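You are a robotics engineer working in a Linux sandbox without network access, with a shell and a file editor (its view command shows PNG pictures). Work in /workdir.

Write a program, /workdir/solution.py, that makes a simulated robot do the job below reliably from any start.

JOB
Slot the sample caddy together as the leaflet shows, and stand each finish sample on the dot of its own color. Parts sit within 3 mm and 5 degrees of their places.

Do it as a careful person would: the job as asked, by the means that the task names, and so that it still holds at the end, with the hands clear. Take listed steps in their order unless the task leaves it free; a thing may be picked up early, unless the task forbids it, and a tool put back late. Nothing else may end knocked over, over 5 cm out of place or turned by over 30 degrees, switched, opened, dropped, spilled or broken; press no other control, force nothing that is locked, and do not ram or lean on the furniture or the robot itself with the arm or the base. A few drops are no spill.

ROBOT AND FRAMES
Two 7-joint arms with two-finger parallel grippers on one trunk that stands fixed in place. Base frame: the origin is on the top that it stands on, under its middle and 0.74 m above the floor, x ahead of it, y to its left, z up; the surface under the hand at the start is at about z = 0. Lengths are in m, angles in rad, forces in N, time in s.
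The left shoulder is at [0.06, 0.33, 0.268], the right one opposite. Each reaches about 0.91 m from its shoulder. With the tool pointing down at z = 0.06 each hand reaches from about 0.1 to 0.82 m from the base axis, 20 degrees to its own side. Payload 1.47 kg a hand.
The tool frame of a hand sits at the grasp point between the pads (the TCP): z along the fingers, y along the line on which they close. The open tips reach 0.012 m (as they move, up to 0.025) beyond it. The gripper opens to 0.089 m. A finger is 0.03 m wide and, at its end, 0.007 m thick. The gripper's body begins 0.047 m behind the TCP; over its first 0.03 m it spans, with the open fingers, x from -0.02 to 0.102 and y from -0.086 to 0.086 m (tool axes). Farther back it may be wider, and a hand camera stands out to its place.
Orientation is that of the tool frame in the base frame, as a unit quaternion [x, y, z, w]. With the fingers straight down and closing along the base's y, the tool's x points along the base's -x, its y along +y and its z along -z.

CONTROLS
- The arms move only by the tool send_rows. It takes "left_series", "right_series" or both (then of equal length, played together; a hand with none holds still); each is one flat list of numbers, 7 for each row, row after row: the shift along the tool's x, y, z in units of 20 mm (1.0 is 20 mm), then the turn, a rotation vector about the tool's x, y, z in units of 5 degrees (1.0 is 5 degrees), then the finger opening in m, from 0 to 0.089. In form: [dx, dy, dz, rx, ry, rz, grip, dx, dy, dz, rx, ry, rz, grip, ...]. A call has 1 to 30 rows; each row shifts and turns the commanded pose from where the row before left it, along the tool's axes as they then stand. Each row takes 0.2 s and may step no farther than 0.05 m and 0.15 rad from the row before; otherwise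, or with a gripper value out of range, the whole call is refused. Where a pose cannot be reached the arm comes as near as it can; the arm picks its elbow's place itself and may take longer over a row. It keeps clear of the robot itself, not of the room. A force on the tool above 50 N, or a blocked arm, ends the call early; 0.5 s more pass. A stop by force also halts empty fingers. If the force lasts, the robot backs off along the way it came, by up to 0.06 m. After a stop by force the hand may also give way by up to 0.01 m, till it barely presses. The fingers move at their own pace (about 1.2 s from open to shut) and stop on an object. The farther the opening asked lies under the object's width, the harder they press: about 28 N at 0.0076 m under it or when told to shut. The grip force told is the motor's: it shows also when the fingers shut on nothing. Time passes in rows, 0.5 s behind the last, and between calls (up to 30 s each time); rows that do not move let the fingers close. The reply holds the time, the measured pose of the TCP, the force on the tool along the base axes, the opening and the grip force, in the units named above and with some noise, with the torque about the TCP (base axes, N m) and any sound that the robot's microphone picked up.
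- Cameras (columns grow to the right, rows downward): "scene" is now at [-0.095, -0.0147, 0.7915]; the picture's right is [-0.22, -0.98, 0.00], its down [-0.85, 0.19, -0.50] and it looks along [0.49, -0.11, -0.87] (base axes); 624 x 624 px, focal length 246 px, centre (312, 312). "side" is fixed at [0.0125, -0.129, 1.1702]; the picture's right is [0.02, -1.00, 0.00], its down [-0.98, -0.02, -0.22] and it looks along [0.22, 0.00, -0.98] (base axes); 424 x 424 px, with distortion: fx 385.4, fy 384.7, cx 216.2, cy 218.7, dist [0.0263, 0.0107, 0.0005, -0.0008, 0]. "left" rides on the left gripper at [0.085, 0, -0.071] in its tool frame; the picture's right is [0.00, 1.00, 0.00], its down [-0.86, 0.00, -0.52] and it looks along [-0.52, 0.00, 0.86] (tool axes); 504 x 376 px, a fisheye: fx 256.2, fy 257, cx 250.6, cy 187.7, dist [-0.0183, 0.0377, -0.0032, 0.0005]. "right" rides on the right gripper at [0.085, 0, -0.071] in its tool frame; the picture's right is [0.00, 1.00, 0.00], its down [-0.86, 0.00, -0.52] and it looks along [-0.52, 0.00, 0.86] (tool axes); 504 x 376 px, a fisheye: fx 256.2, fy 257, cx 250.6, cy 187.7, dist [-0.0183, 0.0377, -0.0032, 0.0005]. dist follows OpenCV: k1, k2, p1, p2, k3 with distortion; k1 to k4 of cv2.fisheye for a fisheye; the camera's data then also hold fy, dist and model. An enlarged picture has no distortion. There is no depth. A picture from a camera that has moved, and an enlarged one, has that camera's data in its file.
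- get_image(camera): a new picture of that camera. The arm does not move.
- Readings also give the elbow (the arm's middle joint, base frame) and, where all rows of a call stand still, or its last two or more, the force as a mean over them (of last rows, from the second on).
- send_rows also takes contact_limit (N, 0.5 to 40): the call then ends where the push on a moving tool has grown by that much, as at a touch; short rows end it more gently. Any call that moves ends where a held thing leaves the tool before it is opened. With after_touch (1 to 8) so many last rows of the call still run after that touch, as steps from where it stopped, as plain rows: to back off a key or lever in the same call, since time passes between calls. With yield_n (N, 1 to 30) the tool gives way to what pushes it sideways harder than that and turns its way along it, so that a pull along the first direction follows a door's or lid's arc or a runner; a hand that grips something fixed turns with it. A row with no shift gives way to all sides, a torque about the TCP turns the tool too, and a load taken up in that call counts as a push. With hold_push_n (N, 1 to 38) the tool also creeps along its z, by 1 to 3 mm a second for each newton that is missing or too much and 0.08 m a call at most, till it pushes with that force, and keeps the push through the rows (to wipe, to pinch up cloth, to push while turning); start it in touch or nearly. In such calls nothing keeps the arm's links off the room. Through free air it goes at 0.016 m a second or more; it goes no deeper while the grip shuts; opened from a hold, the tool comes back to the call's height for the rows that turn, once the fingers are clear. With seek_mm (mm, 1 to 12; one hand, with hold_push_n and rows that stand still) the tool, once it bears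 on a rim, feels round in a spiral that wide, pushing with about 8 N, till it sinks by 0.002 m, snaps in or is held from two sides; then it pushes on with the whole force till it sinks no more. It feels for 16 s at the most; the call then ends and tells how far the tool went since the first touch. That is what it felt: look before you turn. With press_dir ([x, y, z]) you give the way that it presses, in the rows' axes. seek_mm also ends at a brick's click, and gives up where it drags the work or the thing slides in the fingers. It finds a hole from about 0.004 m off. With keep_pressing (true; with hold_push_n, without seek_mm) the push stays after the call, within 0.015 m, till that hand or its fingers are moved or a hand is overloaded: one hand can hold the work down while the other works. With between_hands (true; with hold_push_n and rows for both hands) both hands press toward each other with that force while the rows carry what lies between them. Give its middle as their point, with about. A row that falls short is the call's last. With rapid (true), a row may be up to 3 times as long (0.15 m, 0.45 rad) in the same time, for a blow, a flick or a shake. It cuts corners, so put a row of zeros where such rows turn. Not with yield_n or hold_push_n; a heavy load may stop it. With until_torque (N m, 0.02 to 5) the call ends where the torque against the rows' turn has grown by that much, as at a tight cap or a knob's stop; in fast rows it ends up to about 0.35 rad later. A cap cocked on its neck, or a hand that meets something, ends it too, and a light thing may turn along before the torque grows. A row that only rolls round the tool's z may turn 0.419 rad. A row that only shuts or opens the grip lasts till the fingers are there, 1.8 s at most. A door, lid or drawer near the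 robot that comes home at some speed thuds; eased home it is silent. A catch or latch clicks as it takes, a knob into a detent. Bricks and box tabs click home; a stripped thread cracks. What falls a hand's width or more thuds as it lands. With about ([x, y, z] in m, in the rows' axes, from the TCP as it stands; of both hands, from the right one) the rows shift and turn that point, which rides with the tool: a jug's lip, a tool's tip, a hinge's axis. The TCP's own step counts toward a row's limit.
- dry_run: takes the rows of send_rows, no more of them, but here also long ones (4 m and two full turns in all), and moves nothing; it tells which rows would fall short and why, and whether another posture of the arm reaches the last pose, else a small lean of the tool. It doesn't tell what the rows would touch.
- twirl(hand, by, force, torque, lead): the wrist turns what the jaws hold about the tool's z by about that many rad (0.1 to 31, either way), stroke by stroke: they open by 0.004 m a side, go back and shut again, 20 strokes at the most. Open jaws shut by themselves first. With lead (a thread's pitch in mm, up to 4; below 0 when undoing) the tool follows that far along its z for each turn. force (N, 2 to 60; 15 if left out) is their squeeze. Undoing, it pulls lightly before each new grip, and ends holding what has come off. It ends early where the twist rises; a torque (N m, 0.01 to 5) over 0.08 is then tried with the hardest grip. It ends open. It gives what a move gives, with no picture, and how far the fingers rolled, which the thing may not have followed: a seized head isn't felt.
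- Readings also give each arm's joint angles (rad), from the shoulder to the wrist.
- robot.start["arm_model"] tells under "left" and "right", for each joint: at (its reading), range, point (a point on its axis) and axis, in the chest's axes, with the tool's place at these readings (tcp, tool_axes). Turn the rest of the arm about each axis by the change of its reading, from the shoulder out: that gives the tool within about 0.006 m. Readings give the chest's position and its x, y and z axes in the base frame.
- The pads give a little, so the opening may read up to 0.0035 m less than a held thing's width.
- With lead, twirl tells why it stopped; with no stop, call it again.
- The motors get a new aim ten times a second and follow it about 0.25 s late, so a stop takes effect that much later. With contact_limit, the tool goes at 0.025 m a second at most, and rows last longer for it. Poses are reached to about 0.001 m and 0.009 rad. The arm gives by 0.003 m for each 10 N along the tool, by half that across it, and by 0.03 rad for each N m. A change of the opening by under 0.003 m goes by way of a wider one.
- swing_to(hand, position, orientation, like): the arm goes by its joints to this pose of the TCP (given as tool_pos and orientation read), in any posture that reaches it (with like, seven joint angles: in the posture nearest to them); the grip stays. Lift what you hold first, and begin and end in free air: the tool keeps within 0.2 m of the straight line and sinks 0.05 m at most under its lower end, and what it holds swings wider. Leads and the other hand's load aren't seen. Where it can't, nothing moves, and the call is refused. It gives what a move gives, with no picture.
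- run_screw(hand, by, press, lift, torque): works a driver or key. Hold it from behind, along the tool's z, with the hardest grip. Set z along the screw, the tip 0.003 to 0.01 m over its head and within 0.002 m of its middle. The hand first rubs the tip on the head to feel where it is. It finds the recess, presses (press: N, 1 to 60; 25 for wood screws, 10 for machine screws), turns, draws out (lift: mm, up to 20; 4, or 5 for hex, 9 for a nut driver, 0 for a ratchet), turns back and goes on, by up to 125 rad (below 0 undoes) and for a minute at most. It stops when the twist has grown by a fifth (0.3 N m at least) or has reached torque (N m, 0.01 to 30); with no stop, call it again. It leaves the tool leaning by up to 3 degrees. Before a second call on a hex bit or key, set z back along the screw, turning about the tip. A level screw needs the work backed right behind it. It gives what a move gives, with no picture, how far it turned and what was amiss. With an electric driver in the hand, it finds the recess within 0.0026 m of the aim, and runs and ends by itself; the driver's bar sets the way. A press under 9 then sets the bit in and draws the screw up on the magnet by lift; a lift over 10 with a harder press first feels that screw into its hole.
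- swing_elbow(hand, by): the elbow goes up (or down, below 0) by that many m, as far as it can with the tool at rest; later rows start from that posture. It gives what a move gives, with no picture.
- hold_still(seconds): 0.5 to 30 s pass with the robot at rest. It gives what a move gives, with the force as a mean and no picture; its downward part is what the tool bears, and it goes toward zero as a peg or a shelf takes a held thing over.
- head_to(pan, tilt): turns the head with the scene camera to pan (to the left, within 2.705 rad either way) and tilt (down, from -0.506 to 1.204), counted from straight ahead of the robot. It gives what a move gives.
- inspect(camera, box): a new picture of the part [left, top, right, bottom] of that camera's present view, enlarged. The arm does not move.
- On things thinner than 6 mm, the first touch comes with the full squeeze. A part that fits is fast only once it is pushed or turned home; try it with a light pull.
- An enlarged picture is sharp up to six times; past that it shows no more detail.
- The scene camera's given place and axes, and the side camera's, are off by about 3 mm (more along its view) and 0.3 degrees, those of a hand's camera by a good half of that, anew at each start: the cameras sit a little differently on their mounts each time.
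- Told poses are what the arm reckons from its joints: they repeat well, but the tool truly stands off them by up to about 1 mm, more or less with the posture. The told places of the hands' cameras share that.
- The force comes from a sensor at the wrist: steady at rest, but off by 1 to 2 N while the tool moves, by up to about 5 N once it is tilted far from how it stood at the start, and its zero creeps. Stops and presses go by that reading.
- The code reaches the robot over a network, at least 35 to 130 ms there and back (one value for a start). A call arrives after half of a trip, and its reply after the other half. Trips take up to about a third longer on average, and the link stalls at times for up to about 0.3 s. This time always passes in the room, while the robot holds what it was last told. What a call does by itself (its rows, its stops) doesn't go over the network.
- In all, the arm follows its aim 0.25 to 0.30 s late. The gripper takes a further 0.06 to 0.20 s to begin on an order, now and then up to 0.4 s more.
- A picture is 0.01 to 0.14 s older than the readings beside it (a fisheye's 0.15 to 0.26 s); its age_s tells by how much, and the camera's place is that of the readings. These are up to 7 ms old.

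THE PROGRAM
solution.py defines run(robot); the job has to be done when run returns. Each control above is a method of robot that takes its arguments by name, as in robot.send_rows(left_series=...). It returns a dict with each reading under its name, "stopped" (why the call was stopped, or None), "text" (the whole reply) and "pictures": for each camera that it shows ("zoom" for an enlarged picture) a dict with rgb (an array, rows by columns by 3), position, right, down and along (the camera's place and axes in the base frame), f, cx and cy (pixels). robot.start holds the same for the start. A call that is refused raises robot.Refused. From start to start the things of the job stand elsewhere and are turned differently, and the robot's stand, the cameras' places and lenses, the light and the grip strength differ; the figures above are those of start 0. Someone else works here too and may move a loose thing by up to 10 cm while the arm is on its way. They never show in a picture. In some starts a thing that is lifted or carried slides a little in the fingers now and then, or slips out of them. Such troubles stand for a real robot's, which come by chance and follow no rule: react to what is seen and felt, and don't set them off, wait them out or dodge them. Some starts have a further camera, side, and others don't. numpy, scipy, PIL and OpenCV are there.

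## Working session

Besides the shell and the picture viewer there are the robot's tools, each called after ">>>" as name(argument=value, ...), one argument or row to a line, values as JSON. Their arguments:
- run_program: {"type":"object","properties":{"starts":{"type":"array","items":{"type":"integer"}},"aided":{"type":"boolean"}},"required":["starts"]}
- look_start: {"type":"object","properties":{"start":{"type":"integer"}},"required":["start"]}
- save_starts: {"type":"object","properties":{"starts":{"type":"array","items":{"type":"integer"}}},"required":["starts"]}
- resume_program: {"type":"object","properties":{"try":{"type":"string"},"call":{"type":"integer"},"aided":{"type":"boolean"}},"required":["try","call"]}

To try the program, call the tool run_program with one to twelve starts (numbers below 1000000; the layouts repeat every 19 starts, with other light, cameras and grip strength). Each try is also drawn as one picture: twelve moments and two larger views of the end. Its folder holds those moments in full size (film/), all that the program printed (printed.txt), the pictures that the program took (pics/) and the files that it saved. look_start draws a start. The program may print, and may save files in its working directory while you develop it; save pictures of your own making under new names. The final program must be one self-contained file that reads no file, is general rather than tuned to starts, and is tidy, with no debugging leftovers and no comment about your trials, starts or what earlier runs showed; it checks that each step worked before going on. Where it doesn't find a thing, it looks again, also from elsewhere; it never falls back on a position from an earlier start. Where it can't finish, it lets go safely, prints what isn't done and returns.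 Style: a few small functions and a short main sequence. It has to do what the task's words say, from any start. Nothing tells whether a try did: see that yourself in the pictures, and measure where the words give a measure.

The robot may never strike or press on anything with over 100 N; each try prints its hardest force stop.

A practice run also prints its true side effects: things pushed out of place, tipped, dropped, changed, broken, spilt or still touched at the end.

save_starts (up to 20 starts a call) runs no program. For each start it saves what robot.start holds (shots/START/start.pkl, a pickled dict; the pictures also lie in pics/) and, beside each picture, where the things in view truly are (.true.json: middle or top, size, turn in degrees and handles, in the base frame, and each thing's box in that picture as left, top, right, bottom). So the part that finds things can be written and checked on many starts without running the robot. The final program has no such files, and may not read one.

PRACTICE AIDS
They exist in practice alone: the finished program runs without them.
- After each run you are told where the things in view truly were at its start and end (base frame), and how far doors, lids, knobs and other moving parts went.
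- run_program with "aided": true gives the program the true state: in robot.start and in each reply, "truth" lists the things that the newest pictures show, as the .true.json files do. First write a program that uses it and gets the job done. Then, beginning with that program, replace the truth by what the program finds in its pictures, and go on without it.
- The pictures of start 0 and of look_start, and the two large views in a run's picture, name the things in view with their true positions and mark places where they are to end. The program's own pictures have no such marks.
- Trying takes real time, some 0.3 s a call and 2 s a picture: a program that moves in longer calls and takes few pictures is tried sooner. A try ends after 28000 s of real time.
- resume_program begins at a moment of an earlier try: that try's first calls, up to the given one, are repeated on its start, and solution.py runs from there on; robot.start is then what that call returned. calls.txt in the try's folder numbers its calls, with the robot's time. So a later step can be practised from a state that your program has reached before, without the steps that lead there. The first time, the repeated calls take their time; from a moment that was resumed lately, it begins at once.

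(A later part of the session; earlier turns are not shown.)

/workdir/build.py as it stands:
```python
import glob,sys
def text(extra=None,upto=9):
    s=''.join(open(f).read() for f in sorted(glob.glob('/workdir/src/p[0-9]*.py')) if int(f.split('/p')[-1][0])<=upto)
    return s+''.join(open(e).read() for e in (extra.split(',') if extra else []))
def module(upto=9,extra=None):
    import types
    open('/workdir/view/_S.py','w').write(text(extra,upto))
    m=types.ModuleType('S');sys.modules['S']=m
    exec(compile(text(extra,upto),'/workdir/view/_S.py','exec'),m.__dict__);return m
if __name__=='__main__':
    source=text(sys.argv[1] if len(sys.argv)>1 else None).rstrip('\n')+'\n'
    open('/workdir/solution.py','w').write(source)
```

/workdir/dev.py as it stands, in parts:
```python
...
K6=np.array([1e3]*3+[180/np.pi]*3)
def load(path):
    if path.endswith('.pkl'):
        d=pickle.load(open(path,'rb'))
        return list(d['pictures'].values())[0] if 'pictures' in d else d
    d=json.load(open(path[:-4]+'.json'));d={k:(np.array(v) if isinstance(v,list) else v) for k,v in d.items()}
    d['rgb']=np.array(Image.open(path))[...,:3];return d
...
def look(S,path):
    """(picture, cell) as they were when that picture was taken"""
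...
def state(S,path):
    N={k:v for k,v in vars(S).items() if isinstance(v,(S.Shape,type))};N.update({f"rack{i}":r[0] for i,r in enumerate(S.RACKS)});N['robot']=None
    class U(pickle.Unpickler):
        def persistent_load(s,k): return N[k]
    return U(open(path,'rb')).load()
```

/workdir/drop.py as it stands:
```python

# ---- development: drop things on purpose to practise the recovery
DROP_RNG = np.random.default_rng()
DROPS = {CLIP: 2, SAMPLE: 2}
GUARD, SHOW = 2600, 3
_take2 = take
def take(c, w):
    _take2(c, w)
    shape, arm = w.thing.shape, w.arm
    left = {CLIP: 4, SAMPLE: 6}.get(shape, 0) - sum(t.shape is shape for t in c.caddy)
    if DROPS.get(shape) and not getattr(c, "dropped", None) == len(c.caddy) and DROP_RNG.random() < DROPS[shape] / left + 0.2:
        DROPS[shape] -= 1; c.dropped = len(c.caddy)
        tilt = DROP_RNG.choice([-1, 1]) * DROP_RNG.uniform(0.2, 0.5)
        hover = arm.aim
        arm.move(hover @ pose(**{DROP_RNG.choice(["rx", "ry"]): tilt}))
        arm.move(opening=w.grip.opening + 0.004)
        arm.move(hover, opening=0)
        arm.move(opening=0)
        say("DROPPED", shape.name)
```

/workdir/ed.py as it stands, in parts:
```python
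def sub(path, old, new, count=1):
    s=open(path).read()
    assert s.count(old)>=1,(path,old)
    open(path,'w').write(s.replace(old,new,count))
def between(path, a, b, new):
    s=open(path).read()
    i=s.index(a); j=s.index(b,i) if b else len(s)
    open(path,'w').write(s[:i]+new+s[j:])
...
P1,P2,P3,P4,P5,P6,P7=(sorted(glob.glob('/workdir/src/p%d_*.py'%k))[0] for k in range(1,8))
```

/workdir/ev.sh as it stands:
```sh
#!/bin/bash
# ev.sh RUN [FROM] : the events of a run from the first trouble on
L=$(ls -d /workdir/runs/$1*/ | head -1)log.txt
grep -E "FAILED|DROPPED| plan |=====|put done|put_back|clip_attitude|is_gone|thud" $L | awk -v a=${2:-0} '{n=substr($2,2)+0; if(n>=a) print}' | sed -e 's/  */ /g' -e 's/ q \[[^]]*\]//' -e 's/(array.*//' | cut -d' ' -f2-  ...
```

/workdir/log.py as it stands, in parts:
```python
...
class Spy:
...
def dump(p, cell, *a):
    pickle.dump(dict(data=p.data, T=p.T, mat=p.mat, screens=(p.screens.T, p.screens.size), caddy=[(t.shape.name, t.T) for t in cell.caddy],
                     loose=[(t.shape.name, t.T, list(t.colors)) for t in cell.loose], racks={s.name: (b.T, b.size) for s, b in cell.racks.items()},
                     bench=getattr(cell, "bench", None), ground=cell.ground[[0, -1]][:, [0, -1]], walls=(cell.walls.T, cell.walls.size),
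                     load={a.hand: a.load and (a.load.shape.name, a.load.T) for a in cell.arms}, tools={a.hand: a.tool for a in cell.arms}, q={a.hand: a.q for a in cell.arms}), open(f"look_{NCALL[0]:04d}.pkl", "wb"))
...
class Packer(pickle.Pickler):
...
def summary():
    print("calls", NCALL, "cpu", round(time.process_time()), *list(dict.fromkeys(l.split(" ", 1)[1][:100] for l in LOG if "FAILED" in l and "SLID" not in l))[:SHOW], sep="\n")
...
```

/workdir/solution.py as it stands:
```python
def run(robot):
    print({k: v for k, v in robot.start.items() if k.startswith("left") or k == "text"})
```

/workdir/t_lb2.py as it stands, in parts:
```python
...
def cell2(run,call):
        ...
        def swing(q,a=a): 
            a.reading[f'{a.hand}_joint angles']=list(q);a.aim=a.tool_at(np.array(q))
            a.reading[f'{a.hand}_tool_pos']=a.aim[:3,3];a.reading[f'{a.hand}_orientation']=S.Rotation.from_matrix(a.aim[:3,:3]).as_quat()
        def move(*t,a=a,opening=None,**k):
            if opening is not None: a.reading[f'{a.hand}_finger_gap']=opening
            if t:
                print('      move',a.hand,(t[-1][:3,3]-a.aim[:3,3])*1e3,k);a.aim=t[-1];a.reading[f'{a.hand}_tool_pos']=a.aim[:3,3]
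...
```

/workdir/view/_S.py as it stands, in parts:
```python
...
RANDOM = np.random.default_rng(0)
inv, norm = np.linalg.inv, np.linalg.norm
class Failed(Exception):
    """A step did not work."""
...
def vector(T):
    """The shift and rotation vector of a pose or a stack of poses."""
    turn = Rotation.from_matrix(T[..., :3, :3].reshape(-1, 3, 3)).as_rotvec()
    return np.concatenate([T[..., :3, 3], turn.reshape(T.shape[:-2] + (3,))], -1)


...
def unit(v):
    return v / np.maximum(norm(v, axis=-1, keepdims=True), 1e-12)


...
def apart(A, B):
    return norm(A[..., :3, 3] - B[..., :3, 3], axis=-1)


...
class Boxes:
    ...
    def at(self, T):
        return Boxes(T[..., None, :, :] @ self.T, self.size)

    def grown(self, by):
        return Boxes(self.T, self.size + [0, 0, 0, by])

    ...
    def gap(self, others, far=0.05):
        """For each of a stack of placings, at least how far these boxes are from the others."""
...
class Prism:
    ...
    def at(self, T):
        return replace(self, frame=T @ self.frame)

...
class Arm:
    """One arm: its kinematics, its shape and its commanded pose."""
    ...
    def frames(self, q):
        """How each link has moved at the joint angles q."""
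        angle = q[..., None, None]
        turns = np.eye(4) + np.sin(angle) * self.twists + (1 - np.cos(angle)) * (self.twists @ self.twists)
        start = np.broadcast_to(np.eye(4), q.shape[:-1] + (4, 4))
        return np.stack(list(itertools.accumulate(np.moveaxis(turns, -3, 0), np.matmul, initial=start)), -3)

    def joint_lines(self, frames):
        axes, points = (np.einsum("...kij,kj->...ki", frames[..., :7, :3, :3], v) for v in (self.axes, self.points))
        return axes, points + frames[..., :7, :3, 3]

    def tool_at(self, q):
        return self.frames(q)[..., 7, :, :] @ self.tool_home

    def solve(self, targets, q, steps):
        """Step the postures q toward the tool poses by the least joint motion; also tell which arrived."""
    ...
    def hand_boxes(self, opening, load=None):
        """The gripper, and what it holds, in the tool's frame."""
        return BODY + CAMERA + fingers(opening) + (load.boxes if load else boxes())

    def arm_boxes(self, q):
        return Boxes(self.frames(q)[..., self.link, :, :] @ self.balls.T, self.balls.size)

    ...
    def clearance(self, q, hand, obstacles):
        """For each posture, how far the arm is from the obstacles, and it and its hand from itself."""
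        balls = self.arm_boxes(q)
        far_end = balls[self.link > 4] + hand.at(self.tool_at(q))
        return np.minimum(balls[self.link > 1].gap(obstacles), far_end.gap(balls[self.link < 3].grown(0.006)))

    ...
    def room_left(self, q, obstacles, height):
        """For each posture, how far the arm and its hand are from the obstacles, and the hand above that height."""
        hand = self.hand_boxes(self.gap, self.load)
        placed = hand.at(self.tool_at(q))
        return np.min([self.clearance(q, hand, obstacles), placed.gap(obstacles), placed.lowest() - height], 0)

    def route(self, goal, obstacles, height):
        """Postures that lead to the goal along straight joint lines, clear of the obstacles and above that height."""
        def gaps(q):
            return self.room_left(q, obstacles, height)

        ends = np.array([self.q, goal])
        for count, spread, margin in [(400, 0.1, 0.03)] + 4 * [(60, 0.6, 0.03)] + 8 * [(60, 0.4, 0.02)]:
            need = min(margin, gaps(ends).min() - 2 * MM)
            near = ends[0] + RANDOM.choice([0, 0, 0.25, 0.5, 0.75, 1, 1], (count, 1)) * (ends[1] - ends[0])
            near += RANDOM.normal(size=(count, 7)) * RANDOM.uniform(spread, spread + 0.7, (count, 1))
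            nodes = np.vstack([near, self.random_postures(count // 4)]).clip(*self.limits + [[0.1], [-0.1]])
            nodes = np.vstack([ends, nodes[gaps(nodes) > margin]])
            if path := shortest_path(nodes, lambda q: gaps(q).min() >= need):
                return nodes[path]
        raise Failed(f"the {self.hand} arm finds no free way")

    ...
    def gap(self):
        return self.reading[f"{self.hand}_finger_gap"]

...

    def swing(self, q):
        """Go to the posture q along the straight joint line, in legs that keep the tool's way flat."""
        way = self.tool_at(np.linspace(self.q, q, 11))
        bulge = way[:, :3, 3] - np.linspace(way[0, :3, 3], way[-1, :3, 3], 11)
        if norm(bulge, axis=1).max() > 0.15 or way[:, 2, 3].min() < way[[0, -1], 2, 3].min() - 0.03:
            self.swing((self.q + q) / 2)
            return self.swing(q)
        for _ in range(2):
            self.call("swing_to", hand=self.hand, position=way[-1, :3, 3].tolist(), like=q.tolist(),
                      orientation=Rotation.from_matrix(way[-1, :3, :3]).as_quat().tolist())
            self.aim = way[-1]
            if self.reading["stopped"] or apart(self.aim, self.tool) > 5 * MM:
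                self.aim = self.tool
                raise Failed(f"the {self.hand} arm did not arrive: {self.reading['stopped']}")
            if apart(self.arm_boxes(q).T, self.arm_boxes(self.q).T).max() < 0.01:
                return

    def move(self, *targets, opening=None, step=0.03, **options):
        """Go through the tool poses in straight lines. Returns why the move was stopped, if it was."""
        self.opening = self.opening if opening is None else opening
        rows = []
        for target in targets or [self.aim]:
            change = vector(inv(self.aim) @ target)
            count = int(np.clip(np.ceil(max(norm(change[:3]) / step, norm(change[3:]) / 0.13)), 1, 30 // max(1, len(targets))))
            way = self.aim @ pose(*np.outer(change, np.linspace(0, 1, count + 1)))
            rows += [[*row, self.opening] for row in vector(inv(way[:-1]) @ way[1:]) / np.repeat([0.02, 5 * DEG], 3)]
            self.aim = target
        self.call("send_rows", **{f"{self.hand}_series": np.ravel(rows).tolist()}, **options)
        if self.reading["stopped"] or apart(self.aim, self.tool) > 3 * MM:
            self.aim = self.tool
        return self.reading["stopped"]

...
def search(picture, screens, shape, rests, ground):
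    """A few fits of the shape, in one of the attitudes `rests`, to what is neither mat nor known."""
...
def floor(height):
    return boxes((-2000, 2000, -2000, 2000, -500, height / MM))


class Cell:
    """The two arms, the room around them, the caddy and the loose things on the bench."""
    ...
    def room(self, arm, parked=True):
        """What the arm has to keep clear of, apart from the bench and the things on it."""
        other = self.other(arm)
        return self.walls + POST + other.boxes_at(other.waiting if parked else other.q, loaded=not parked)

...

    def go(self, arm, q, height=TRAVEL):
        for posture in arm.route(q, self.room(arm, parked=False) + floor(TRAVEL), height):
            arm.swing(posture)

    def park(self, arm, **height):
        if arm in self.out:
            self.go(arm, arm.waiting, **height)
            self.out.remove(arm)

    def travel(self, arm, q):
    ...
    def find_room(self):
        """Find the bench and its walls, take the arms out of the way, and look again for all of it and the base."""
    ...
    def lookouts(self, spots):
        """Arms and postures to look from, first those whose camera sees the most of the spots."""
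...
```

```bash
cd /workdir; export OMP_NUM_THREADS=1; python3 - <<'E'
import build,dev,glob,numpy as np
S=build.module()
from dev import K6
c,places=dev.state(S,sorted(glob.glob('runs/032_start128/state_13*'))[-1])
a=c.arms[0]
a.reading=dict(a.reading);a.reading['left_finger_gap']=0.0547
print('bench',S.vector(c.bench)*K6,'walls',c.walls.T[:,:3,3]*1e3,c.walls.size*1e3)
q0=np.array([-2.229,-0.611,1.747,0.915,0.552,2.953,-0.33]);q1=np.array([-2.143,-0.576,1.126,1.211,0.417,2.58,0.115])
for t in np.arange(0,3.1,0.2):
    q=q0+(q1-q0)*t;T=a.tool_at(q);h=a.hand_boxes(0.0547).at(T[None])
    print(f'{t:.1f}',T[:3,3]*1e3,T[:3,2],'hand-wall',h.gap(c.walls[1:2],far=.3)*1e3,'arm-wall',a.arm_boxes(q[None])[a.link>1].gap(c.walls[1:2],far=.3)*1e3,'self',a.clearance(q[None],a.hand_boxes(0.0547),S.POST)*1e3,q)
for n in (535,545,549):
    p,cc=dev.look(S,f'runs/032_start128/look_{n:04d}.pkl');print(n,cc.d['q']['left'])
E
```

```text
bench [ 298.78 -134.31    0.      0.      0.     -5.82] walls [[ 1511.89  -258.    1000.  ]
 [  432.3   1175.23  1000.  ]
 [  165.25 -1443.86   125.  ]
 [  719.11  -180.86    41.75]] [[ 780.6  2000.   1000.      0.  ]
 [2000.    683.66 1000.      0.  ]
 [2000.    683.66  125.      0.  ]
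 [ 154.    221.    182.5     0.  ]]
0.0 [340.09 204.49 496.95] [-0.81 -0.08 -0.58] hand-wall [201.48] arm-wall [80.16] self [50.] [-2.23 -0.61  1.75  0.92  0.55  2.95 -0.33]
0.2 [349.81 233.1  493.95] [-0.74 -0.14 -0.65] hand-wall [168.28] arm-wall [81.3] self [50.] [-2.21 -0.6   1.62  0.97  0.53  2.88 -0.24]
0.4 [355.42 265.73 493.68] [-0.67 -0.18 -0.72] hand-wall [135.09] arm-wall [82.45] self [50.] [-2.19 -0.6   1.5   1.03  0.5   2.8  -0.15]
0.6 [355.98 301.45 495.85] [-0.58 -0.21 -0.78] hand-wall [96.24] arm-wall [76.35] self [50.] [-2.18 -0.59  1.37  1.09  0.47  2.73 -0.06]
0.8 [350.74 339.24 499.98] [-0.5  -0.23 -0.84] hand-wall [41.91] arm-wall [37.32] self [50.] [-2.16 -0.58  1.25  1.15  0.44  2.65  0.03]
1.0 [339.19 377.97 505.45] [-0.41 -0.23 -0.88] hand-wall [-7.17] arm-wall [1.45] self [50.] [-2.14 -0.58  1.13  1.21  0.42  2.58  0.11]
1.2 [321.06 416.49 511.53] [-0.32 -0.23 -0.92] hand-wall [-49.39] arm-wall [-30.51] self [50.] [-2.13 -0.57  1.    1.27  0.39  2.51  0.2 ]
1.4 [296.37 453.67 517.45] [-0.23 -0.21 -0.95] hand-wall [-83.49] arm-wall [-57.88] self [50.] [-2.11 -0.56  0.88  1.33  0.36  2.43  0.29]
1.6 [265.41 488.4  522.4 ] [-0.15 -0.18 -0.97] hand-wall [-112.36] arm-wall [-80.14] self [50.] [-2.09 -0.55  0.75  1.39  0.34  2.36  0.38]
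1.8 [228.7  519.68 525.58] [-0.08 -0.14 -0.99] hand-wall [-133.69] arm-wall [-96.89] self [50.] [-2.07 -0.55  0.63  1.45  0.31  2.28  0.47]
2.0 [187.03 546.64 526.27] [-0.02 -0.11 -0.99] hand-wall [-144.93] arm-wall [-107.85] self [50.] [-2.06 -0.54  0.5   1.51  0.28  2.21  0.56]
2.2 [141.37 568.55 523.83] [ 0.03 -0.06 -1.  ] hand-wall [-146.14] arm-wall [-112.9] self [50.] [-2.04 -0.53  0.38  1.57  0.25  2.13  0.65]
2.4 [ 92.85 584.88 517.75] [ 0.08 -0.02 -1.  ] hand-wall [-137.7] arm-wall [-112.07] self [50.] [-2.02 -0.53  0.26  1.63  0.23  2.06  0.74]
2.6 [ 42.7  595.26 507.65] [ 0.12  0.02 -0.99] hand-wall [-139.82] arm-wall [-105.51] self [50.] [-2.01 -0.52  0.13  1.68  0.2   1.98  0.83]
2.8 [ -7.76 599.54 493.34] [ 0.15  0.06 -0.99] hand-wall [-140.27] arm-wall [-96.57] self [50.] [-1.99 -0.51  0.01  1.74  0.17  1.91  0.92]
3.0 [-57.24 597.75 474.77] [ 0.17  0.1  -0.98] hand-wall [-131.82] arm-wall [-82.69] self [50.] [-1.97 -0.51 -0.12  1.8   0.15  1.83  1.  ]
535 [ 0.66 -0.47  0.59  1.95  0.01  1.96  1.67]
545 [-1.12 -1.02 -1.3   1.4  -0.48  2.57  1.  ]
549 [-0.19 -0.75  0.54  2.57 -0.06  1.75  1.3 ]
```

```bash
cd /workdir; cat > swings.py <<'E'

# ---- development: many search moves, with the asked and the reached postures
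DATA = []
_call = Arm.call
def call(a, control, **k):
    q0, t0 = a.q, a.reading["clock"]
    try: return _call(a, control, **k)
    finally:
        if control == "swing_to":
            DATA.append((a.hand, q0, np.array(k["like"]), a.q, a.reading["stopped"], a.reading["clock"] - t0))
            pickle.dump(DATA, open("swings.pkl", "wb"))
Arm.call = call
def run(robot):
    cell = Cell(Spy(robot))
    cell.find_room()
    cell.walls = cell.walls.grown(0.0)
    spots = cell.ground[7:-7:5, 7:-7:5].reshape(-1, 3)
    Packer(open("state_00_0.pkl", "wb")).dump((cell, []))
    for k in range(36):
        middle = spots[RANDOM.integers(len(spots))]
        for arm, posture in cell.lookouts(spots[norm(spots - middle, axis=1) < 0.08])[:6]:
            with suppress(Failed):
                cell.travel(arm, posture)
                break
    summary()
E
python3 build.py log.py,swings.py
```

```text
(no output)
```

>>> run_program(
  starts=[128,124,122],
)

```text
start 128: the program ran to its end; ended at 208 s after 88 calls; force stops 0; side effects: none; picture: runs/035_start128/film.png
truly, at the start (base frame, m): short divider middle [0.322, 0.048, 0.036], turned -6.0 degrees; short divider middle [0.326, 0.087, 0.036], turned -6.0 degrees; short divider middle [0.33, 0.127, 0.036], turned -6.0 degrees; short divider middle [0.334, 0.167, 0.036], turned -6.0 degrees; long side middle [0.283, -0.325, 0.031], turned -6.0 degrees; long side middle [0.278, -0.37, 0.031], turned -6.0 degrees; handle panel middle [0.273, -0.415, 0.069], turned -6.0 degrees; corner clip middle [0.039, -0.515, 0.011], turned -13.0 degrees; corner clip middle [0.231, -0.521, 0.011], turned 122.0 degrees; corner clip middle [0.043, -0.152, 0.011], turned -146.0 degrees; corner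 clip middle [-0.046, -0.45, 0.011], turned -1.0 degrees; white finish sample middle [0.183, -0.643, 0.04], turned 30.0 degrees; yellow finish sample middle [0.209, 0.188, 0.04], turned -44.0 degrees; red finish sample middle [0.112, -0.097, 0.04], turned 145.0 degrees; grey finish sample middle [0.283, 0.283, 0.04], turned -112.0 degrees; brown finish sample middle [0.454, -0.102, 0.04], turned -13.0 degrees
truly, at the end (base frame, m): short divider middle [0.322, 0.048, 0.036], turned -6.0 degrees; short divider middle [0.326, 0.087, 0.036], turned -6.0 degrees; short divider middle [0.33, 0.127, 0.036], turned -6.0 degrees; short divider middle [0.334, 0.167, 0.036], turned -6.0 degrees; long side middle [0.283, -0.325, 0.031], turned -6.0 degrees; long side middle [0.278, -0.37, 0.031], turned -6.0 degrees; handle panel middle [0.273, -0.415, 0.069], turned -6.0 degrees; corner clip middle [0.039, -0.515, 0.011], turned -13.0 degrees; corner clip middle [0.043, -0.152, 0.011], turned -146.0 degrees; corner clip middle [-0.046, -0.45, 0.011], turned -1.0 degrees; white finish sample middle [0.183, -0.643, 0.04], turned 30.0 degrees; yellow finish sample middle [0.209, 0.188, 0.04], turned -44.0 degrees; red finish sample middle [0.112, -0.097, 0.04], turned 145.0 degrees; grey finish sample middle [0.283, 0.283, 0.04], turned -112.0 degrees; brown finish sample middle [0.454, -0.102, 0.04], turned -13.0 degrees; black finish sample middle [0.46, 0.262, 0.04], turned 112.0 degrees
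calls
[87]
cpu
25
#62 REFUSED (FAILED-like) swing_to {'hand': 'left', 'position': [0.586, 0.069, 0.231], 'like': [0.11

start 124: the program ran to its end; ended at 194 s after 80 calls; force stops 0; side effects: none; picture: runs/035_start124/film.png
truly, at the start (base frame, m): short divider middle [0.372, 0.198, 0.036], turned -6.0 degrees; short divider middle [0.376, 0.237, 0.036], turned -6.0 degrees; short divider middle [0.38, 0.277, 0.036], turned -6.0 degrees; short divider middle [0.384, 0.317, 0.036], turned -6.0 degrees; long side middle [0.333, -0.175, 0.031], turned -6.0 degrees; long side middle [0.328, -0.22, 0.031], turned -6.0 degrees; handle panel middle [0.323, -0.265, 0.069], turned -6.0 degrees; corner clip middle [0.226, -0.319, 0.011], turned 148.0 degrees; corner clip middle [0.202, -0.431, 0.011], turned -141.0 degrees; corner clip middle [0.286, -0.329, 0.011], turned -64.0 degrees; corner clip middle [0.174, -0.253, 0.011], turned 176.0 degrees; white finish sample middle [0.512, -0.338, 0.04], turned -163.0 degrees; yellow finish sample middle [0.147, 0.096, 0.04], turned 104.0 degrees; red finish sample middle [0.491, -0.084, 0.04], turned -93.0 degrees; grey finish sample middle [0.338, 0.446, 0.04], turned -127.0 degrees; brown finish sample middle [0.496, 0.021, 0.04], turned -65.0 degrees
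truly, at the end (base frame, m): short divider middle [0.372, 0.198, 0.036], turned -6.0 degrees; short divider middle [0.376, 0.237, 0.036], turned -6.0 degrees; short divider middle [0.38, 0.277, 0.036], turned -6.0 degrees; short divider middle [0.384, 0.317, 0.036], turned -6.0 degrees; long side middle [0.333, -0.175, 0.031], turned -6.0 degrees; long side middle [0.328, -0.22, 0.031], turned -6.0 degrees; handle panel middle [0.323, -0.265, 0.069], turned -6.0 degrees; corner clip middle [0.226, -0.319, 0.011], turned 148.0 degrees; corner clip middle [0.202, -0.431, 0.011], turned -141.0 degrees; corner clip middle [0.286, -0.329, 0.011], turned -64.0 degrees; corner clip middle [0.174, -0.253, 0.011], turned 176.0 degrees; white finish sample middle [0.512, -0.338, 0.04], turned -163.0 degrees; yellow finish sample middle [0.147, 0.096, 0.04], turned 104.0 degrees; red finish sample middle [0.491, -0.084, 0.04], turned -93.0 degrees; grey finish sample middle [0.338, 0.446, 0.04], turned -127.0 degrees; brown finish sample middle [0.496, 0.021, 0.04], turned -65.0 degrees
calls
[80]
cpu
29

start 122: the program ran to its end; ended at 147 s after 62 calls; force stops 0; side effects: none; picture: runs/035_start122/film.png
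truly, at the start (base frame, m): short divider middle [0.372, 0.398, 0.036], turned -6.0 degrees; short divider middle [0.376, 0.437, 0.036], turned -6.0 degrees; short divider middle [0.38, 0.477, 0.036], turned -6.0 degrees; short divider middle [0.384, 0.517, 0.036], turned -6.0 degrees; long side middle [0.333, 0.025, 0.031], turned -6.0 degrees; long side middle [0.328, -0.02, 0.031], turned -6.0 degrees; handle panel middle [0.323, -0.065, 0.069], turned -6.0 degrees; corner clip middle [0.055, -0.149, 0.011], turned -7.0 degrees; corner clip middle [0.274, -0.127, 0.011], turned 144.0 degrees; corner clip middle [0.182, -0.149, 0.011], turned 27.0 degrees; corner clip middle [0.096, 0.004, 0.011], turned -163.0 degrees; white finish sample middle [0.491, -0.135, 0.04], turned 37.0 degrees; yellow finish sample middle [0.354, 0.734, 0.04], turned 94.0 degrees; red finish sample middle [0.51, 0.02, 0.04], turned 177.0 degrees; grey finish sample middle [0.208, 0.351, 0.04], turned -24.0 degrees; brown finish sample middle [0.507, 0.259, 0.04], turned -95.0 degrees
truly, at the end (base frame, m): short divider middle [0.372, 0.398, 0.036], turned -6.0 degrees; short divider middle [0.376, 0.437, 0.036], turned -6.0 degrees; short divider middle [0.38, 0.477, 0.036], turned -6.0 degrees; short divider middle [0.384, 0.517, 0.036], turned -6.0 degrees; long side middle [0.333, 0.025, 0.031], turned -6.0 degrees; long side middle [0.328, -0.02, 0.031], turned -6.0 degrees; handle panel middle [0.323, -0.065, 0.069], turned -6.0 degrees; corner clip middle [0.055, -0.149, 0.011], turned -7.0 degrees; corner clip middle [0.274, -0.127, 0.011], turned 144.0 degrees; corner clip middle [0.182, -0.149, 0.011], turned 27.0 degrees; corner clip middle [0.096, 0.004, 0.011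], turned -163.0 degrees; white finish sample middle [0.491, -0.135, 0.04], turned 37.0 degrees; yellow finish sample middle [0.354, 0.734, 0.04], turned 94.0 degrees; red finish sample middle [0.51, 0.02, 0.04], turned 177.0 degrees; grey finish sample middle [0.208, 0.351, 0.04], turned -24.0 degrees; brown finish sample middle [0.507, 0.259, 0.04], turned -95.0 degrees
calls
[62]
cpu
20
```

```bash
cd /workdir; export OMP_NUM_THREADS=1; python3 - <<'E'
import build,dev,glob,numpy as np,pickle
S=build.module()
np.set_printoptions(precision=2,suppress=True,linewidth=200)
for d in sorted(glob.glob('runs/035*')):
    c,_=dev.state(S,d+'/state_00_0.pkl');D=pickle.load(open(d+'/swings.pkl','rb'))
    print(d,len(D))
    for k,(h,q0,like,q,st,dt) in enumerate(D):
        a=c.arms[h=='right']
        off=S.apart(a.arm_boxes(like).T,a.arm_boxes(q).T).max()
        A,B=np.linspace(q0,like,30),np.linspace(q0,q,30)
        way=S.apart(a.tool_at(A),a.tool_at(B)).max()
        g=[a.room_left(X,c.room(a)+S.floor(S.TRAVEL),S.TRAVEL).min()*1e3 for X in (A,B)]
        if off>0.02 or way>0.02 or g[1]<15: print(k,h[0],q0,like,'d',q-like,f'off {off*1e3:.0f} way {way*1e3:.0f} gaps {g[0]:.0f} {g[1]:.0f} dt {dt:.1f}',st)
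E
```

```text
runs/035_start122 60
29 l [ 1.88 -0.07 -0.94  1.69 -0.23  1.57  2.1 ] [ 2.3  -0.52 -0.89  1.84  0.07  1.94  2.23] d [-0.13  0.07  0.07  0.    0.04  0.01 -0.07] off 25 way 5 gaps 50 50 dt 1.8 None
30 l [ 2.17 -0.46 -0.82  1.84  0.12  1.95  2.15] [ 2.3  -0.52 -0.89  1.84  0.07  1.94  2.23] d [-0.13  0.07  0.06 -0.    0.05  0.01 -0.07] off 26 way 1 gaps 50 50 dt 0.7 None
31 l [ 2.17 -0.45 -0.83  1.84  0.12  1.95  2.15] [ 2.3  -0.52 -0.89  1.84  0.07  1.94  2.23] d [-0.13  0.07  0.06 -0.    0.05  0.01 -0.07] off 26 way 1 gaps 50 50 dt 1.3 None
32 l [ 2.17 -0.45 -0.83  1.84  0.12  1.95  2.15] [ 2.3  -0.52 -0.89  1.84  0.07  1.94  2.23] d [-0.13  0.07  0.06 -0.    0.05  0.01 -0.07] off 26 way 1 gaps 50 50 dt 0.8 None
runs/035_start124 78
runs/035_start128 86
7 l [ 1.85 -0.14 -0.09  1.05 -0.06  2.48  0.46] [ 2.8  -0.55 -0.19  0.7  -0.48  2.75  2.39] d [-0.15  0.01 -0.05  0.02  0.08 -0.04 -0.11] off 27 way 10 gaps 50 50 dt 2.9 None
8 l [ 2.65 -0.54 -0.24  0.72 -0.41  2.71  2.27] [ 2.8  -0.55 -0.19  0.7  -0.48  2.75  2.39] d [-0.15  0.01 -0.05  0.02  0.08 -0.04 -0.12] off 28 way 1 gaps 50 50 dt 0.8 None
37 r [ 0.52  0.11  0.6   1.8  -0.59  0.89  0.67] [-0.21  0.04  0.41  1.83 -0.52  1.29  0.68] d [ 0.27  0.   -0.27 -0.01  0.01 -0.   -0.01] off 24 way 1 gaps 50 50 dt 2.9 None
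38 r [ 0.05  0.04  0.14  1.82 -0.51  1.29  0.67] [-0.21  0.04  0.41  1.83 -0.52  1.29  0.68] d [ 0.26 -0.   -0.27 -0.    0.01 -0.   -0.01] off 24 way 1 gaps 50 50 dt 1.9 None
39 r [ 0.05  0.04  0.13  1.83 -0.51  1.28  0.67] [-0.94 -0.02  0.21  1.86 -0.46  1.68  0.7 ] d [ 0.54 -0.   -0.54 -0.   -0.01  0.    0.01] off 48 way 1 gaps 50 50 dt 2.7 None
40 r [-0.4  -0.02 -0.33  1.86 -0.46  1.69  0.7 ] [-0.94 -0.02  0.21  1.86 -0.46  1.68  0.7 ] d [ 0.54 -0.   -0.54  0.   -0.01  0.    0.01] off 48 way 0 gaps 50 50 dt 2.2 None
60 l [ 1.38  0.09 -1.11  0.99 -0.02  0.91  0.94] [ 0.12  0.21  0.39  1.88 -0.21  0.79  0.62] d [ 1.26 -0.12 -1.5  -0.89  0.19  0.11  0.32] off 463 way 555 gaps 47 50 dt 0.0 None
71 r [ 1.14 -0.   -0.15  1.68  0.46  1.52  0.48] [ 0.75 -0.    0.23  1.65  0.19  1.15  1.57] d [ 0.35 -0.   -0.35  0.    0.    0.   -0.  ] off 31 way 1 gaps 50 50 dt 2.6 None
72 r [ 1.1  -0.01 -0.13  1.66  0.2   1.15  1.57] [ 0.75 -0.    0.23  1.65  0.19  1.15  1.57] d [ 0.35 -0.   -0.35  0.    0.    0.   -0.  ] off 31 way 1 gaps 50 50 dt 1.2 None
75 r [ 0.6  -0.01 -0.48  1.65  0.09  1.33  1.78] [-0.24 -0.01 -0.5   1.64 -0.03  1.51  2.01] d [ 0.35 -0.01 -0.35  0.   -0.   -0.    0.  ] off 31 way 1 gaps 50 50 dt 1.9 None
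76 r [ 0.11 -0.02 -0.84  1.65 -0.04  1.51  2.02] [-0.24 -0.01 -0.5   1.64 -0.03  1.51  2.01] d [ 0.35 -0.01 -0.35  0.   -0.   -0.    0.  ] off 32 way 1 gaps 50 50 dt 1.2 None
77 r [ 0.11 -0.02 -0.84  1.65 -0.04  1.51  2.01] [-0.74 -0.02 -0.86  1.64 -0.15  1.69  2.23] d [ 0.37 -0.02 -0.36  0.   -0.02  0.    0.02] off 33 way 1 gaps 50 50 dt 1.8 None
78 r [-0.36 -0.04 -1.22  1.64 -0.17  1.7   2.25] [-0.74 -0.02 -0.86  1.64 -0.15  1.69  2.23] d [ 0.37 -0.02 -0.36 -0.   -0.02  0.    0.02] off 33 way 1 gaps 50 50 dt 1.2 None
84 r [ 2.49 -0.13 -1.03  2.21  0.22  0.84  0.2 ] [ 1.6   0.01 -0.82  2.01  0.54  1.34  2.53] d [ 0.26  0.   -0.26 -0.    0.   -0.   -0.  ] off 23 way 2 gaps 43 43 dt 3.9 None
85 r [ 1.85  0.01 -1.08  2.01  0.54  1.33  2.53] [ 1.6   0.01 -0.82  2.01  0.54  1.34  2.53] d [ 0.26  0.   -0.26 -0.    0.   -0.   -0.  ] off 23 way 2 gaps 50 50 dt 1.2 None
```

```bash
cd /workdir; export OMP_NUM_THREADS=1; python3 - <<'E'
import build,dev,glob,numpy as np
from scipy.optimize import least_squares
S=build.module()
from dev import K6
c,places=dev.state(S,sorted(glob.glob('runs/032_start128/state_13*'))[-1])
a=c.arms[0]
a.reading=dict(a.reading);a.reading['left_finger_gap']=0.0547
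p,cc=dev.look(S,f'runs/032_start128/look_0535.pkl');qs=cc.d['q']['left']
q0=np.array([-2.229,-0.611,1.747,0.915,0.552,2.953,-0.33]);q1=np.array([-2.143,-0.576,1.126,1.211,0.417,2.58,0.115])
for t in (0.25,0.5,0.75): print(t,a.tool_at(qs+(q0-qs)*t)[:3,3]*1e3)
obst=c.room(a)+S.floor(S.TRAVEL)
print(a.room_left(np.linspace(qs,q0,20),obst,S.TRAVEL)*1e3)
for t in np.arange(3,6.1,0.4):
    q=q0+(q1-q0)*t;print(f'{t:.1f}',q,a.tool_at(q)[:3,3]*1e3,a.room_left(q[None],obst,S.TRAVEL)*1e3)
# which pool postures lie in the direction
d=S.unit(q1-q0);v=S.unit(a.pool-q0);k=np.argsort(-v@d)[:4];print(a.pool[k],(v@d)[k],a.pool_tools[k,:3,3]*1e3)
# self-motion of the node
T=a.tool_at(q0);q=q0.copy()
for sign in (1,-1):
  q=q0.copy();prev=None
  for i in range(41):
    fr=a.frames(q[None]);ax,pt=a.joint_lines(fr);J=np.concatenate([np.cross(ax,T[:3,3]-pt),ax],-1)[0].T
    n=np.linalg.svd(J)[2][-1];n=n*np.sign(n@prev if prev is not None else n[2]*sign);prev=n
    q=a.solve(T[None],(q+0.1*n)[None],3)[0][0]
    if i%4==0: print(sign,q,'mid',a.tool_at((q+qs)/2)[:3,3]*1e3)
E
```

```text
0.25 [163.38  92.35 430.73]
0.5 [210.6   99.45 459.  ]
0.75 [276.85 127.54 476.09]
[50. 50. 50. 50. 50. 50. 50. 50. 50. 50. 50. 50. 50. 50. 50. 50. 50. 50. 50. 50.]
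3.0 [-1.97 -0.51 -0.12  1.8   0.15  1.83  1.  ] [-57.24 597.75 474.77] [-131.82]
3.4 [-1.94 -0.49 -0.36  1.92  0.09  1.68  1.18] [-148.23  577.07  425.5 ] [-96.35]
3.8 [-1.9  -0.48 -0.61  2.04  0.04  1.54  1.36] [-221.4   537.03  362.53] [-33.83]
4.2 [-1.87 -0.46 -0.86  2.16 -0.02  1.39  1.54] [-270.38  483.51  290.37] [41.85]
4.6 [-1.83 -0.45 -1.11  2.28 -0.07  1.24  1.72] [-292.01  423.59  214.56] [37.2]
5.0 [-1.8  -0.44 -1.36  2.4  -0.12  1.09  1.9 ] [-286.53  364.6   140.77] [-39.05]
5.4 [-1.76 -0.42 -1.61  2.51 -0.18  0.94  2.07] [-257.35  313.23   74.06] [-106.86]
5.8 [-1.73 -0.41 -1.85  2.63 -0.23  0.79  2.25] [-210.41  274.7    18.27] [-162.28]
[[-1.89 -0.52 -1.11  2.24 -0.06  1.27  1.67]
 [-1.92 -0.33 -0.18  2.    0.31  1.76  1.26]
 [-1.73 -0.44 -0.87  2.59  0.21  1.27  1.68]
 [-1.63 -0.37 -1.14  2.3  -0.49  1.11  2.24]] [1.   0.99 0.99 0.99] [[-300.21  402.97  237.82]
 [ -29.12  633.36  361.25]
 [ -99.08  534.56  162.93]
 [-331.94  426.53  187.43]]
1 [-2.23 -0.58  1.81  0.93  0.56  2.93 -0.26] mid [211.69  95.71 453.64]
1 [-2.31 -0.45  2.08  0.98  0.56  2.85 -0.03] mid [215.95  82.46 432.16]
1 [-2.46 -0.35  2.38  1.01  0.54  2.79  0.14] mid [219.57  72.05 411.95]
1 [-2.66 -0.3   2.69  1.04  0.52  2.75  0.26] mid [222.41  63.99 393.45]
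1 [-2.89 -0.28  3.01  1.05  0.49  2.71  0.36] mid [224.5   57.38 375.89]
1 [-3.12 -0.28  3.32  1.07  0.47  2.68  0.44] mid [225.68  51.48 358.25]
1 [-3.35 -0.29  3.63  1.08  0.44  2.65  0.53] mid [225.49  45.63 339.3 ]
1 [-3.56 -0.34  3.94  1.1   0.41  2.62  0.63] mid [222.97  39.17 317.12]
1 [-3.74 -0.43  4.26  1.11  0.36  2.57  0.76] mid [216.26  31.67 288.68]
1 [-3.85 -0.57  4.55  1.13  0.29  2.52  0.94] mid [202.82  24.09 251.89]
1 [-3.87 -0.76  4.8   1.15  0.19  2.48  1.16] mid [181.8   19.4  210.35]
-1 [-2.23 -0.65  1.69  0.9   0.54  2.97 -0.4 ] mid [209.52 103.35 464.31]
-1 [-2.25 -0.77  1.51  0.84  0.47  3.05 -0.71] mid [205.44 120.51 484.71]
-1 [-2.29 -0.87  1.38  0.78  0.33  3.1  -1.03] mid [201.61 139.64 503.35]
-1 [-2.33 -0.95  1.3   0.74  0.14  3.13 -1.36] mid [197.4  159.78 520.09]
-1 [-2.36 -1.02  1.23  0.73 -0.08  3.13 -1.68] mid [192.01 180.38 535.32]
-1 [-2.38 -1.1   1.14  0.76 -0.27  3.11 -2.  ] mid [184.66 201.49 549.51]
-1 [-2.42 -1.19  1.02  0.82 -0.43  3.07 -2.33] mid [174.81 223.16 562.71]
-1 [-2.48 -1.3   0.85  0.88 -0.53  3.   -2.64] mid [162.47 245.21 574.46]
-1 [-2.57 -1.41  0.64  0.94 -0.56  2.91 -2.93] mid [148.11 267.7  584.41]
-1 [-2.7  -1.5   0.42  1.   -0.55  2.82 -3.19] mid [131.93 291.02 592.45]
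-1 [-2.86 -1.56  0.18  1.04 -0.51  2.73 -3.44] mid [113.68 315.48 598.44]
```

```bash
cd /workdir; export OMP_NUM_THREADS=1; python3 - <<'E'
import build,dev,glob,numpy as np,pickle
S=build.module()
np.set_printoptions(precision=2,suppress=True,linewidth=200)
dv=[]
for d in sorted(glob.glob('runs/035*')):
    c,_=dev.state(S,d+'/state_00_0.pkl');D=pickle.load(open(d+'/swings.pkl','rb'))
    for A,B in zip(D,D[1:]):
        dv.append(abs(A[3]-A[2]).max())
        if np.allclose(A[2],B[2]): print(f'{abs(A[3]-A[2]).max():.2f}>{abs(B[3]-B[2]).max():.2f}',end=' ')
print();print(np.percentile(dv,[25,50,75,90,95]));print(c.arms[0].limits)
E
grep -n "swing" fake.py t_plan.py bdrop.py drop.py slip.py t_lb.py | cut -c1-200
```

```text
0.05>0.05 0.05>0.05 0.06>0.06 0.17>0.17 0.15>0.15 0.13>0.13 0.13>0.13 0.13>0.13 0.03>0.03 0.06>0.06 0.06>0.06 0.05>0.05 0.08>0.08 0.05>0.05 0.06>0.06 0.06>0.06 0.07>0.07 0.06>0.06 0.05>0.05 0.18>0.18 0.08>0.08 0.18>0.18 0.12>0.12 0.20>0.20 0.15>0.15 0.10>0.10 0.14>0.14 0.20>0.20 0.04>0.04 0.13>0.13 0.27>0.27 0.54>0.54 0.13>0.13 0.07>0.07 0.17>0.17 0.35>0.35 0.17>0.17 0.35>0.35 0.37>0.37 0.26>0.26 
[0.02 0.05 0.09 0.17 0.26]
[[-3.05 -2.02 -3.05 -0.05 -3.05 -1.66 -3.05]
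 [ 3.05  2.06  3.05  3.16  3.05  3.11  3.05]]
fake.py:23:        def swing(q,a=a): a.reading[f'{a.hand}_joint angles']=list(q);a.aim=a.tool_at(np.array(q));a.swings=getattr(a,'swings',0)+1
fake.py:24:        a.swing=swing
t_plan.py:60:    print(line,f'{time.time()-t0:.0f}s swings',sum(getattr(a,'swings',0) for a in c.arms),flush=True)
bdrop.py:5:B_MODE = B_RNG.choice(["swing", "swing", "swing", "descent", "descent"])
bdrop.py:18:    if not due(c, "swing"): return _put3(c, taken)
bdrop.py:22:    arm.swing(q)
bdrop.py:25:    say("DROPPED FAILED-like", thing.shape.name, "step", B_STEP, "in swing", round(share, 2))
t_lb.py:17:        def swing(q,a=a): 
t_lb.py:24:        a.swing=swing;a.move=move
```

```bash
cd /workdir; export OMP_NUM_THREADS=1; python3 - <<'E'
from ed import *
sub(P3,'''    def route(self, goal, obstacles, height):
''','''    def legs(self, start, end):
        """Stops on the joint line from one posture to another, near enough to keep the tool's way flat."""
        way, middle = self.tool_at(np.linspace(start, end, 11))[:, :3, 3], (start + end) / 2
        bulge = norm(way - np.linspace(way[0], way[-1], 11), axis=1).max()
        if bulge > 0.15 or way[:, 2].min() < way[[0, -1], 2].min() - 0.03:
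            return self.legs(start, middle) + self.legs(middle, end)
        return [end]

    def route(self, goal, obstacles, height):
''')
sub(P3,'.clip(*self.limits + [[0.1], [-0.1]])','.clip(*self.limits + [[0.3], [-0.3]])')
sub(P3,'''                return nodes[path]
''','''                return [stop for i, j in zip([0] + path, path) for stop in self.legs(nodes[i], nodes[j])]
''')
between(P3,'    def swing(self, q):','    def move(self','''    def swing(self, q):
        """Go by the joints to the tool pose of the posture q. Returns whether the arm has come to that posture."""
        target = self.tool_at(q)
        self.call("swing_to", hand=self.hand, position=target[:3, 3].tolist(), like=q.tolist(),
                  orientation=Rotation.from_matrix(target[:3, :3]).as_quat().tolist())
        if self.reading["stopped"] or apart(target, self.tool) > 5 * MM:
            self.aim = self.tool
            raise Failed(f"the {self.hand} arm did not arrive: {self.reading['stopped']}")
        self.aim = target
        return abs(self.q - q).max() < 0.15

''')
between(P5,'    def go(self','    def park','''    def go(self, arm, q, height=TRAVEL):
        """Take an arm to the posture q; where it picks another posture on the way, plan anew from there."""
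        for _ in range(8):
            if all(map(arm.swing, arm.route(q, self.room(arm, parked=False) + floor(TRAVEL), height)[:-1])):
                return arm.swing(q)
        raise Failed(f"the {arm.hand} arm does not keep to its way")

''')
sub('fake.py',"a.swings=getattr(a,'swings',0)+1","a.swings=getattr(a,'swings',0)+1;return True")
sub('t_lb.py',"a.reading[f'{a.hand}_orientation']=S.Rotation.from_matrix(a.aim[:3,:3]).as_quat()\n","a.reading[f'{a.hand}_orientation']=S.Rotation.from_matrix(a.aim[:3,:3]).as_quat();return True\n")
sub('t_lb2.py',"a.reading[f'{a.hand}_orientation']=S.Rotation.from_matrix(a.aim[:3,:3]).as_quat()\n","a.reading[f'{a.hand}_orientation']=S.Rotation.from_matrix(a.aim[:3,:3]).as_quat();return True\n")
sub('bdrop.py',"    arm.swing(q)\n","    for s in arm.legs(arm.q, q): arm.swing(s)\n")
E
(python3 t_plan.py x 1 0 1 2 3 4 5 6 7 8 9 > view/o1.txt 2>&1 &); timeout 500 python3 t_plan.py x 1 10 11 12 13 14 15 16 17 18 2>&1 | cut -c1-220 | tail -20 | awk '{print $1,$(NF-2),$NF, (/FAIL|rror/?$0:"")}' | tr '\n' ';'; sleep 15; cut -c1-220 view/o1.txt | awk '{print $1,$(NF-2),$NF,(/FAIL|rror/?$0:"")}' | tr '\n' ';'; echo; ./ev.sh 032_start122 380 | cut -c1-130 | head -50
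```

```text
10: 8s 43 ;11: 7s 37 ;12: 8s 49 ;13: 8s 43 ;14: 8s 48 ;15: 8s 46 ;16: 7s 38 ;17: 7s 40 ;18: 13s 37 ;0: 8s 46 ;1: 9s 50 ;2: 7s 41 ;3: 7s 37 ;4: 10s 46 ;5: 8s 45 ;6: 7s 41 ;7: 10s 39 ;8: 7s 37 ;9: 7s 36 ;
#386 swing_to left 588.7 [373.8 146.4 257.8] F [-0.6, 0.5, -0.7] gap 0.0 22.3 stopped (left hand): the held thing left the tool; t
#386 put FAILED the left arm did not arrive: stopped (left hand): the held thing left the tool; the commanded pose is now the meas
#386 put FAILED the finish sample has left the fingers
#386 plan finish sample at [524.58 545.59 40.26] tipped 0 axis [ 0. -0. 1.] arm left grip [-0. 0. 87. 0. 0. 0.] cost 8 
#390 take FAILED the finish sample is not where it was
#390 next_way RELAY FAILED-like
#390 plan finish sample at [524.06 421.58 18.38] tipped 1 axis [ 0.19 -0.98 0.01] arm left grip [15.5 0. 40. 0. 90. 0. ] cost 131 
#411 put done at [ 309.52 -233.89 22.5 ] tipped 1
#411 next_way RELAY FAILED-like
#411 plan finish sample at [ 309.52 -233.89 22.5 ] tipped 1 axis [-0.71 -0.71 0. ] arm left grip [11.66 0. 61.77 0. 55. 0. ] cost 
#435 put done at [458.1 655.78 40. ] tipped 0
#435 plan finish sample at [458.1 655.78 40. ] tipped 0 axis [0. 0. 1.] arm left grip [-0. 0. 87. 0. 0. 0.] cost 12 
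#447 swing_to left 715.9 [383.1 155.7 257.9] F [-0.8, 0.1, -0.7] gap 0.0 20.6 stopped (left hand): the held thing left the tool; t
#447 put FAILED the left arm did not arrive: stopped (left hand): the held thing left the tool; the commanded pose is now the meas
#447 put FAILED the finish sample has left the fingers
#447 plan finish sample at [457.78 656.49 40.04] tipped 0 axis [ 0. -0. 1.] arm left grip [-0. 0. 87. 0. 0. 0.] cost 19 
#451 take FAILED the finish sample is not where it was
#520 next_way RELAY FAILED-like
#520 plan finish sample at [529.56 438.72 32.91] tipped 1 axis [0.1 0.94 0.34] arm left grip [11.66 0. 61.77 0. 55. 0. ] cost 51 
#524 take FAILED something is in the way of the finish sample
#524 next_way RELAY FAILED-like
#524 plan finish sample at [537.45 433.39 23.6 ] tipped 1 axis [0.33 0.9 0.29] arm left grip [12.28 0. 77. 0. 60. 0. ] cost 125 
#528 take FAILED something is in the way of the finish sample
#528 next_way FAILED no grip serves for the finish sample
#546 next_way RELAY FAILED-like
#546 plan finish sample at [524.64 441.93 39.11] tipped 1 axis [0.02 0.92 0.4 ] arm left grip [12.28 0. 27. 0. 60. 0. ] cost 66 
#554 take FAILED the finish sample is not where it was
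#554 next_way RELAY FAILED-like
#554 plan finish sample at [536.56 430.7 22.76] tipped 1 axis [-0.4 -0.92 -0. ] arm left grip [11.66 0. 61.77 0. 55. 0. ] cost 73 
#580 put done at [197.39 661.56 40. ] tipped 0
#580 plan finish sample at [197.39 661.56 40. ] tipped 0 axis [0. 0. 1.] arm left grip [16.97 0. 79.97 0. 45. 0. ] cost 22 
#604 put done at [373.92 147.77 60. ] tipped 0
#607 ===== 14 finish sample
#607 plan finish sample at [ 490.78 -135.48 40. ] tipped 0 axis [-0. 0. 1.] arm left grip [-0. 0. 87. 0. 0. 0.] cost 7 
#630 put done at [332.23 279.87 60. ] tipped 0
#633 ===== 15 finish sample
#633 plan finish sample at [352.68 735.26 40. ] tipped 0 axis [ 0. -0. 1.] arm left grip [-0. 0. 87. 0. 0. 0.] cost 8 
#648 SLID (FAILED-like) finish sample [-0.01 0. -4.63 0. 0. 0. ]
#657 put done at [326.1 216.25 60. ] tipped 0
#660 ===== 16 finish sample
#660 plan finish sample at [509.56 20.28 40. ] tipped 0 axis [0. 0. 1.] arm left grip [-0. 0. 87. 0. 0. 0.] cost 8 
#681 put done at [319.5 152.69 60. ] tipped 0
```

```bash
cd /workdir; python3 - <<'E'
import glob,re,collections
tot=collections.Counter();n=0;per=[]
for d in sorted(glob.glob('runs/0*_start*')):
    try: L=open(d+'/log.txt').read().split('\n')
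    except: continue
    if any('DROPPED' in l or 'forced' in l for l in L) or not any('===== 10' in l for l in L): continue
    s=int(d.split('start')[1]);step=None;ev=[]
    for l in L:
        m=re.search(r'===== (\d+)',l)
        if m: step=int(m[1])
        if 'held thing left the tool' in l and ('swing_to' in l or 'send_rows' in l) and 'FAILED' not in l: ev.append(f"{step}{'s' if 'swing_to' in l else 'r'}");tot[step]+=1
    n+=1
    if ev: per.append((d[5:],ev))
print(n,sorted(tot.items()));print(*per,sep='\n')
E
```

```text
61 [(3, 1), (4, 2), (6, 1), (7, 1), (9, 2), (10, 1), (11, 2), (12, 3), (13, 6), (14, 4), (15, 2)]
('021_start75', ['11r'])
('021_start76', ['14s'])
('021_start77', ['7s', '9s', '15r'])
('021_start83', ['10r'])
('024_start93', ['6r', '15r'])
('024_start96', ['4r'])
('024_start99', ['12r', '12r', '14r'])
('027_start112', ['14s'])
('027_start114', ['14r'])
('027_start116', ['12r'])
('027_start119', ['4r'])
('032_start122', ['13s', '13s'])
('032_start125', ['9s'])
('032_start128', ['3r', '13s', '13s', '13s', '13r'])
('032_start130', ['11r'])
```

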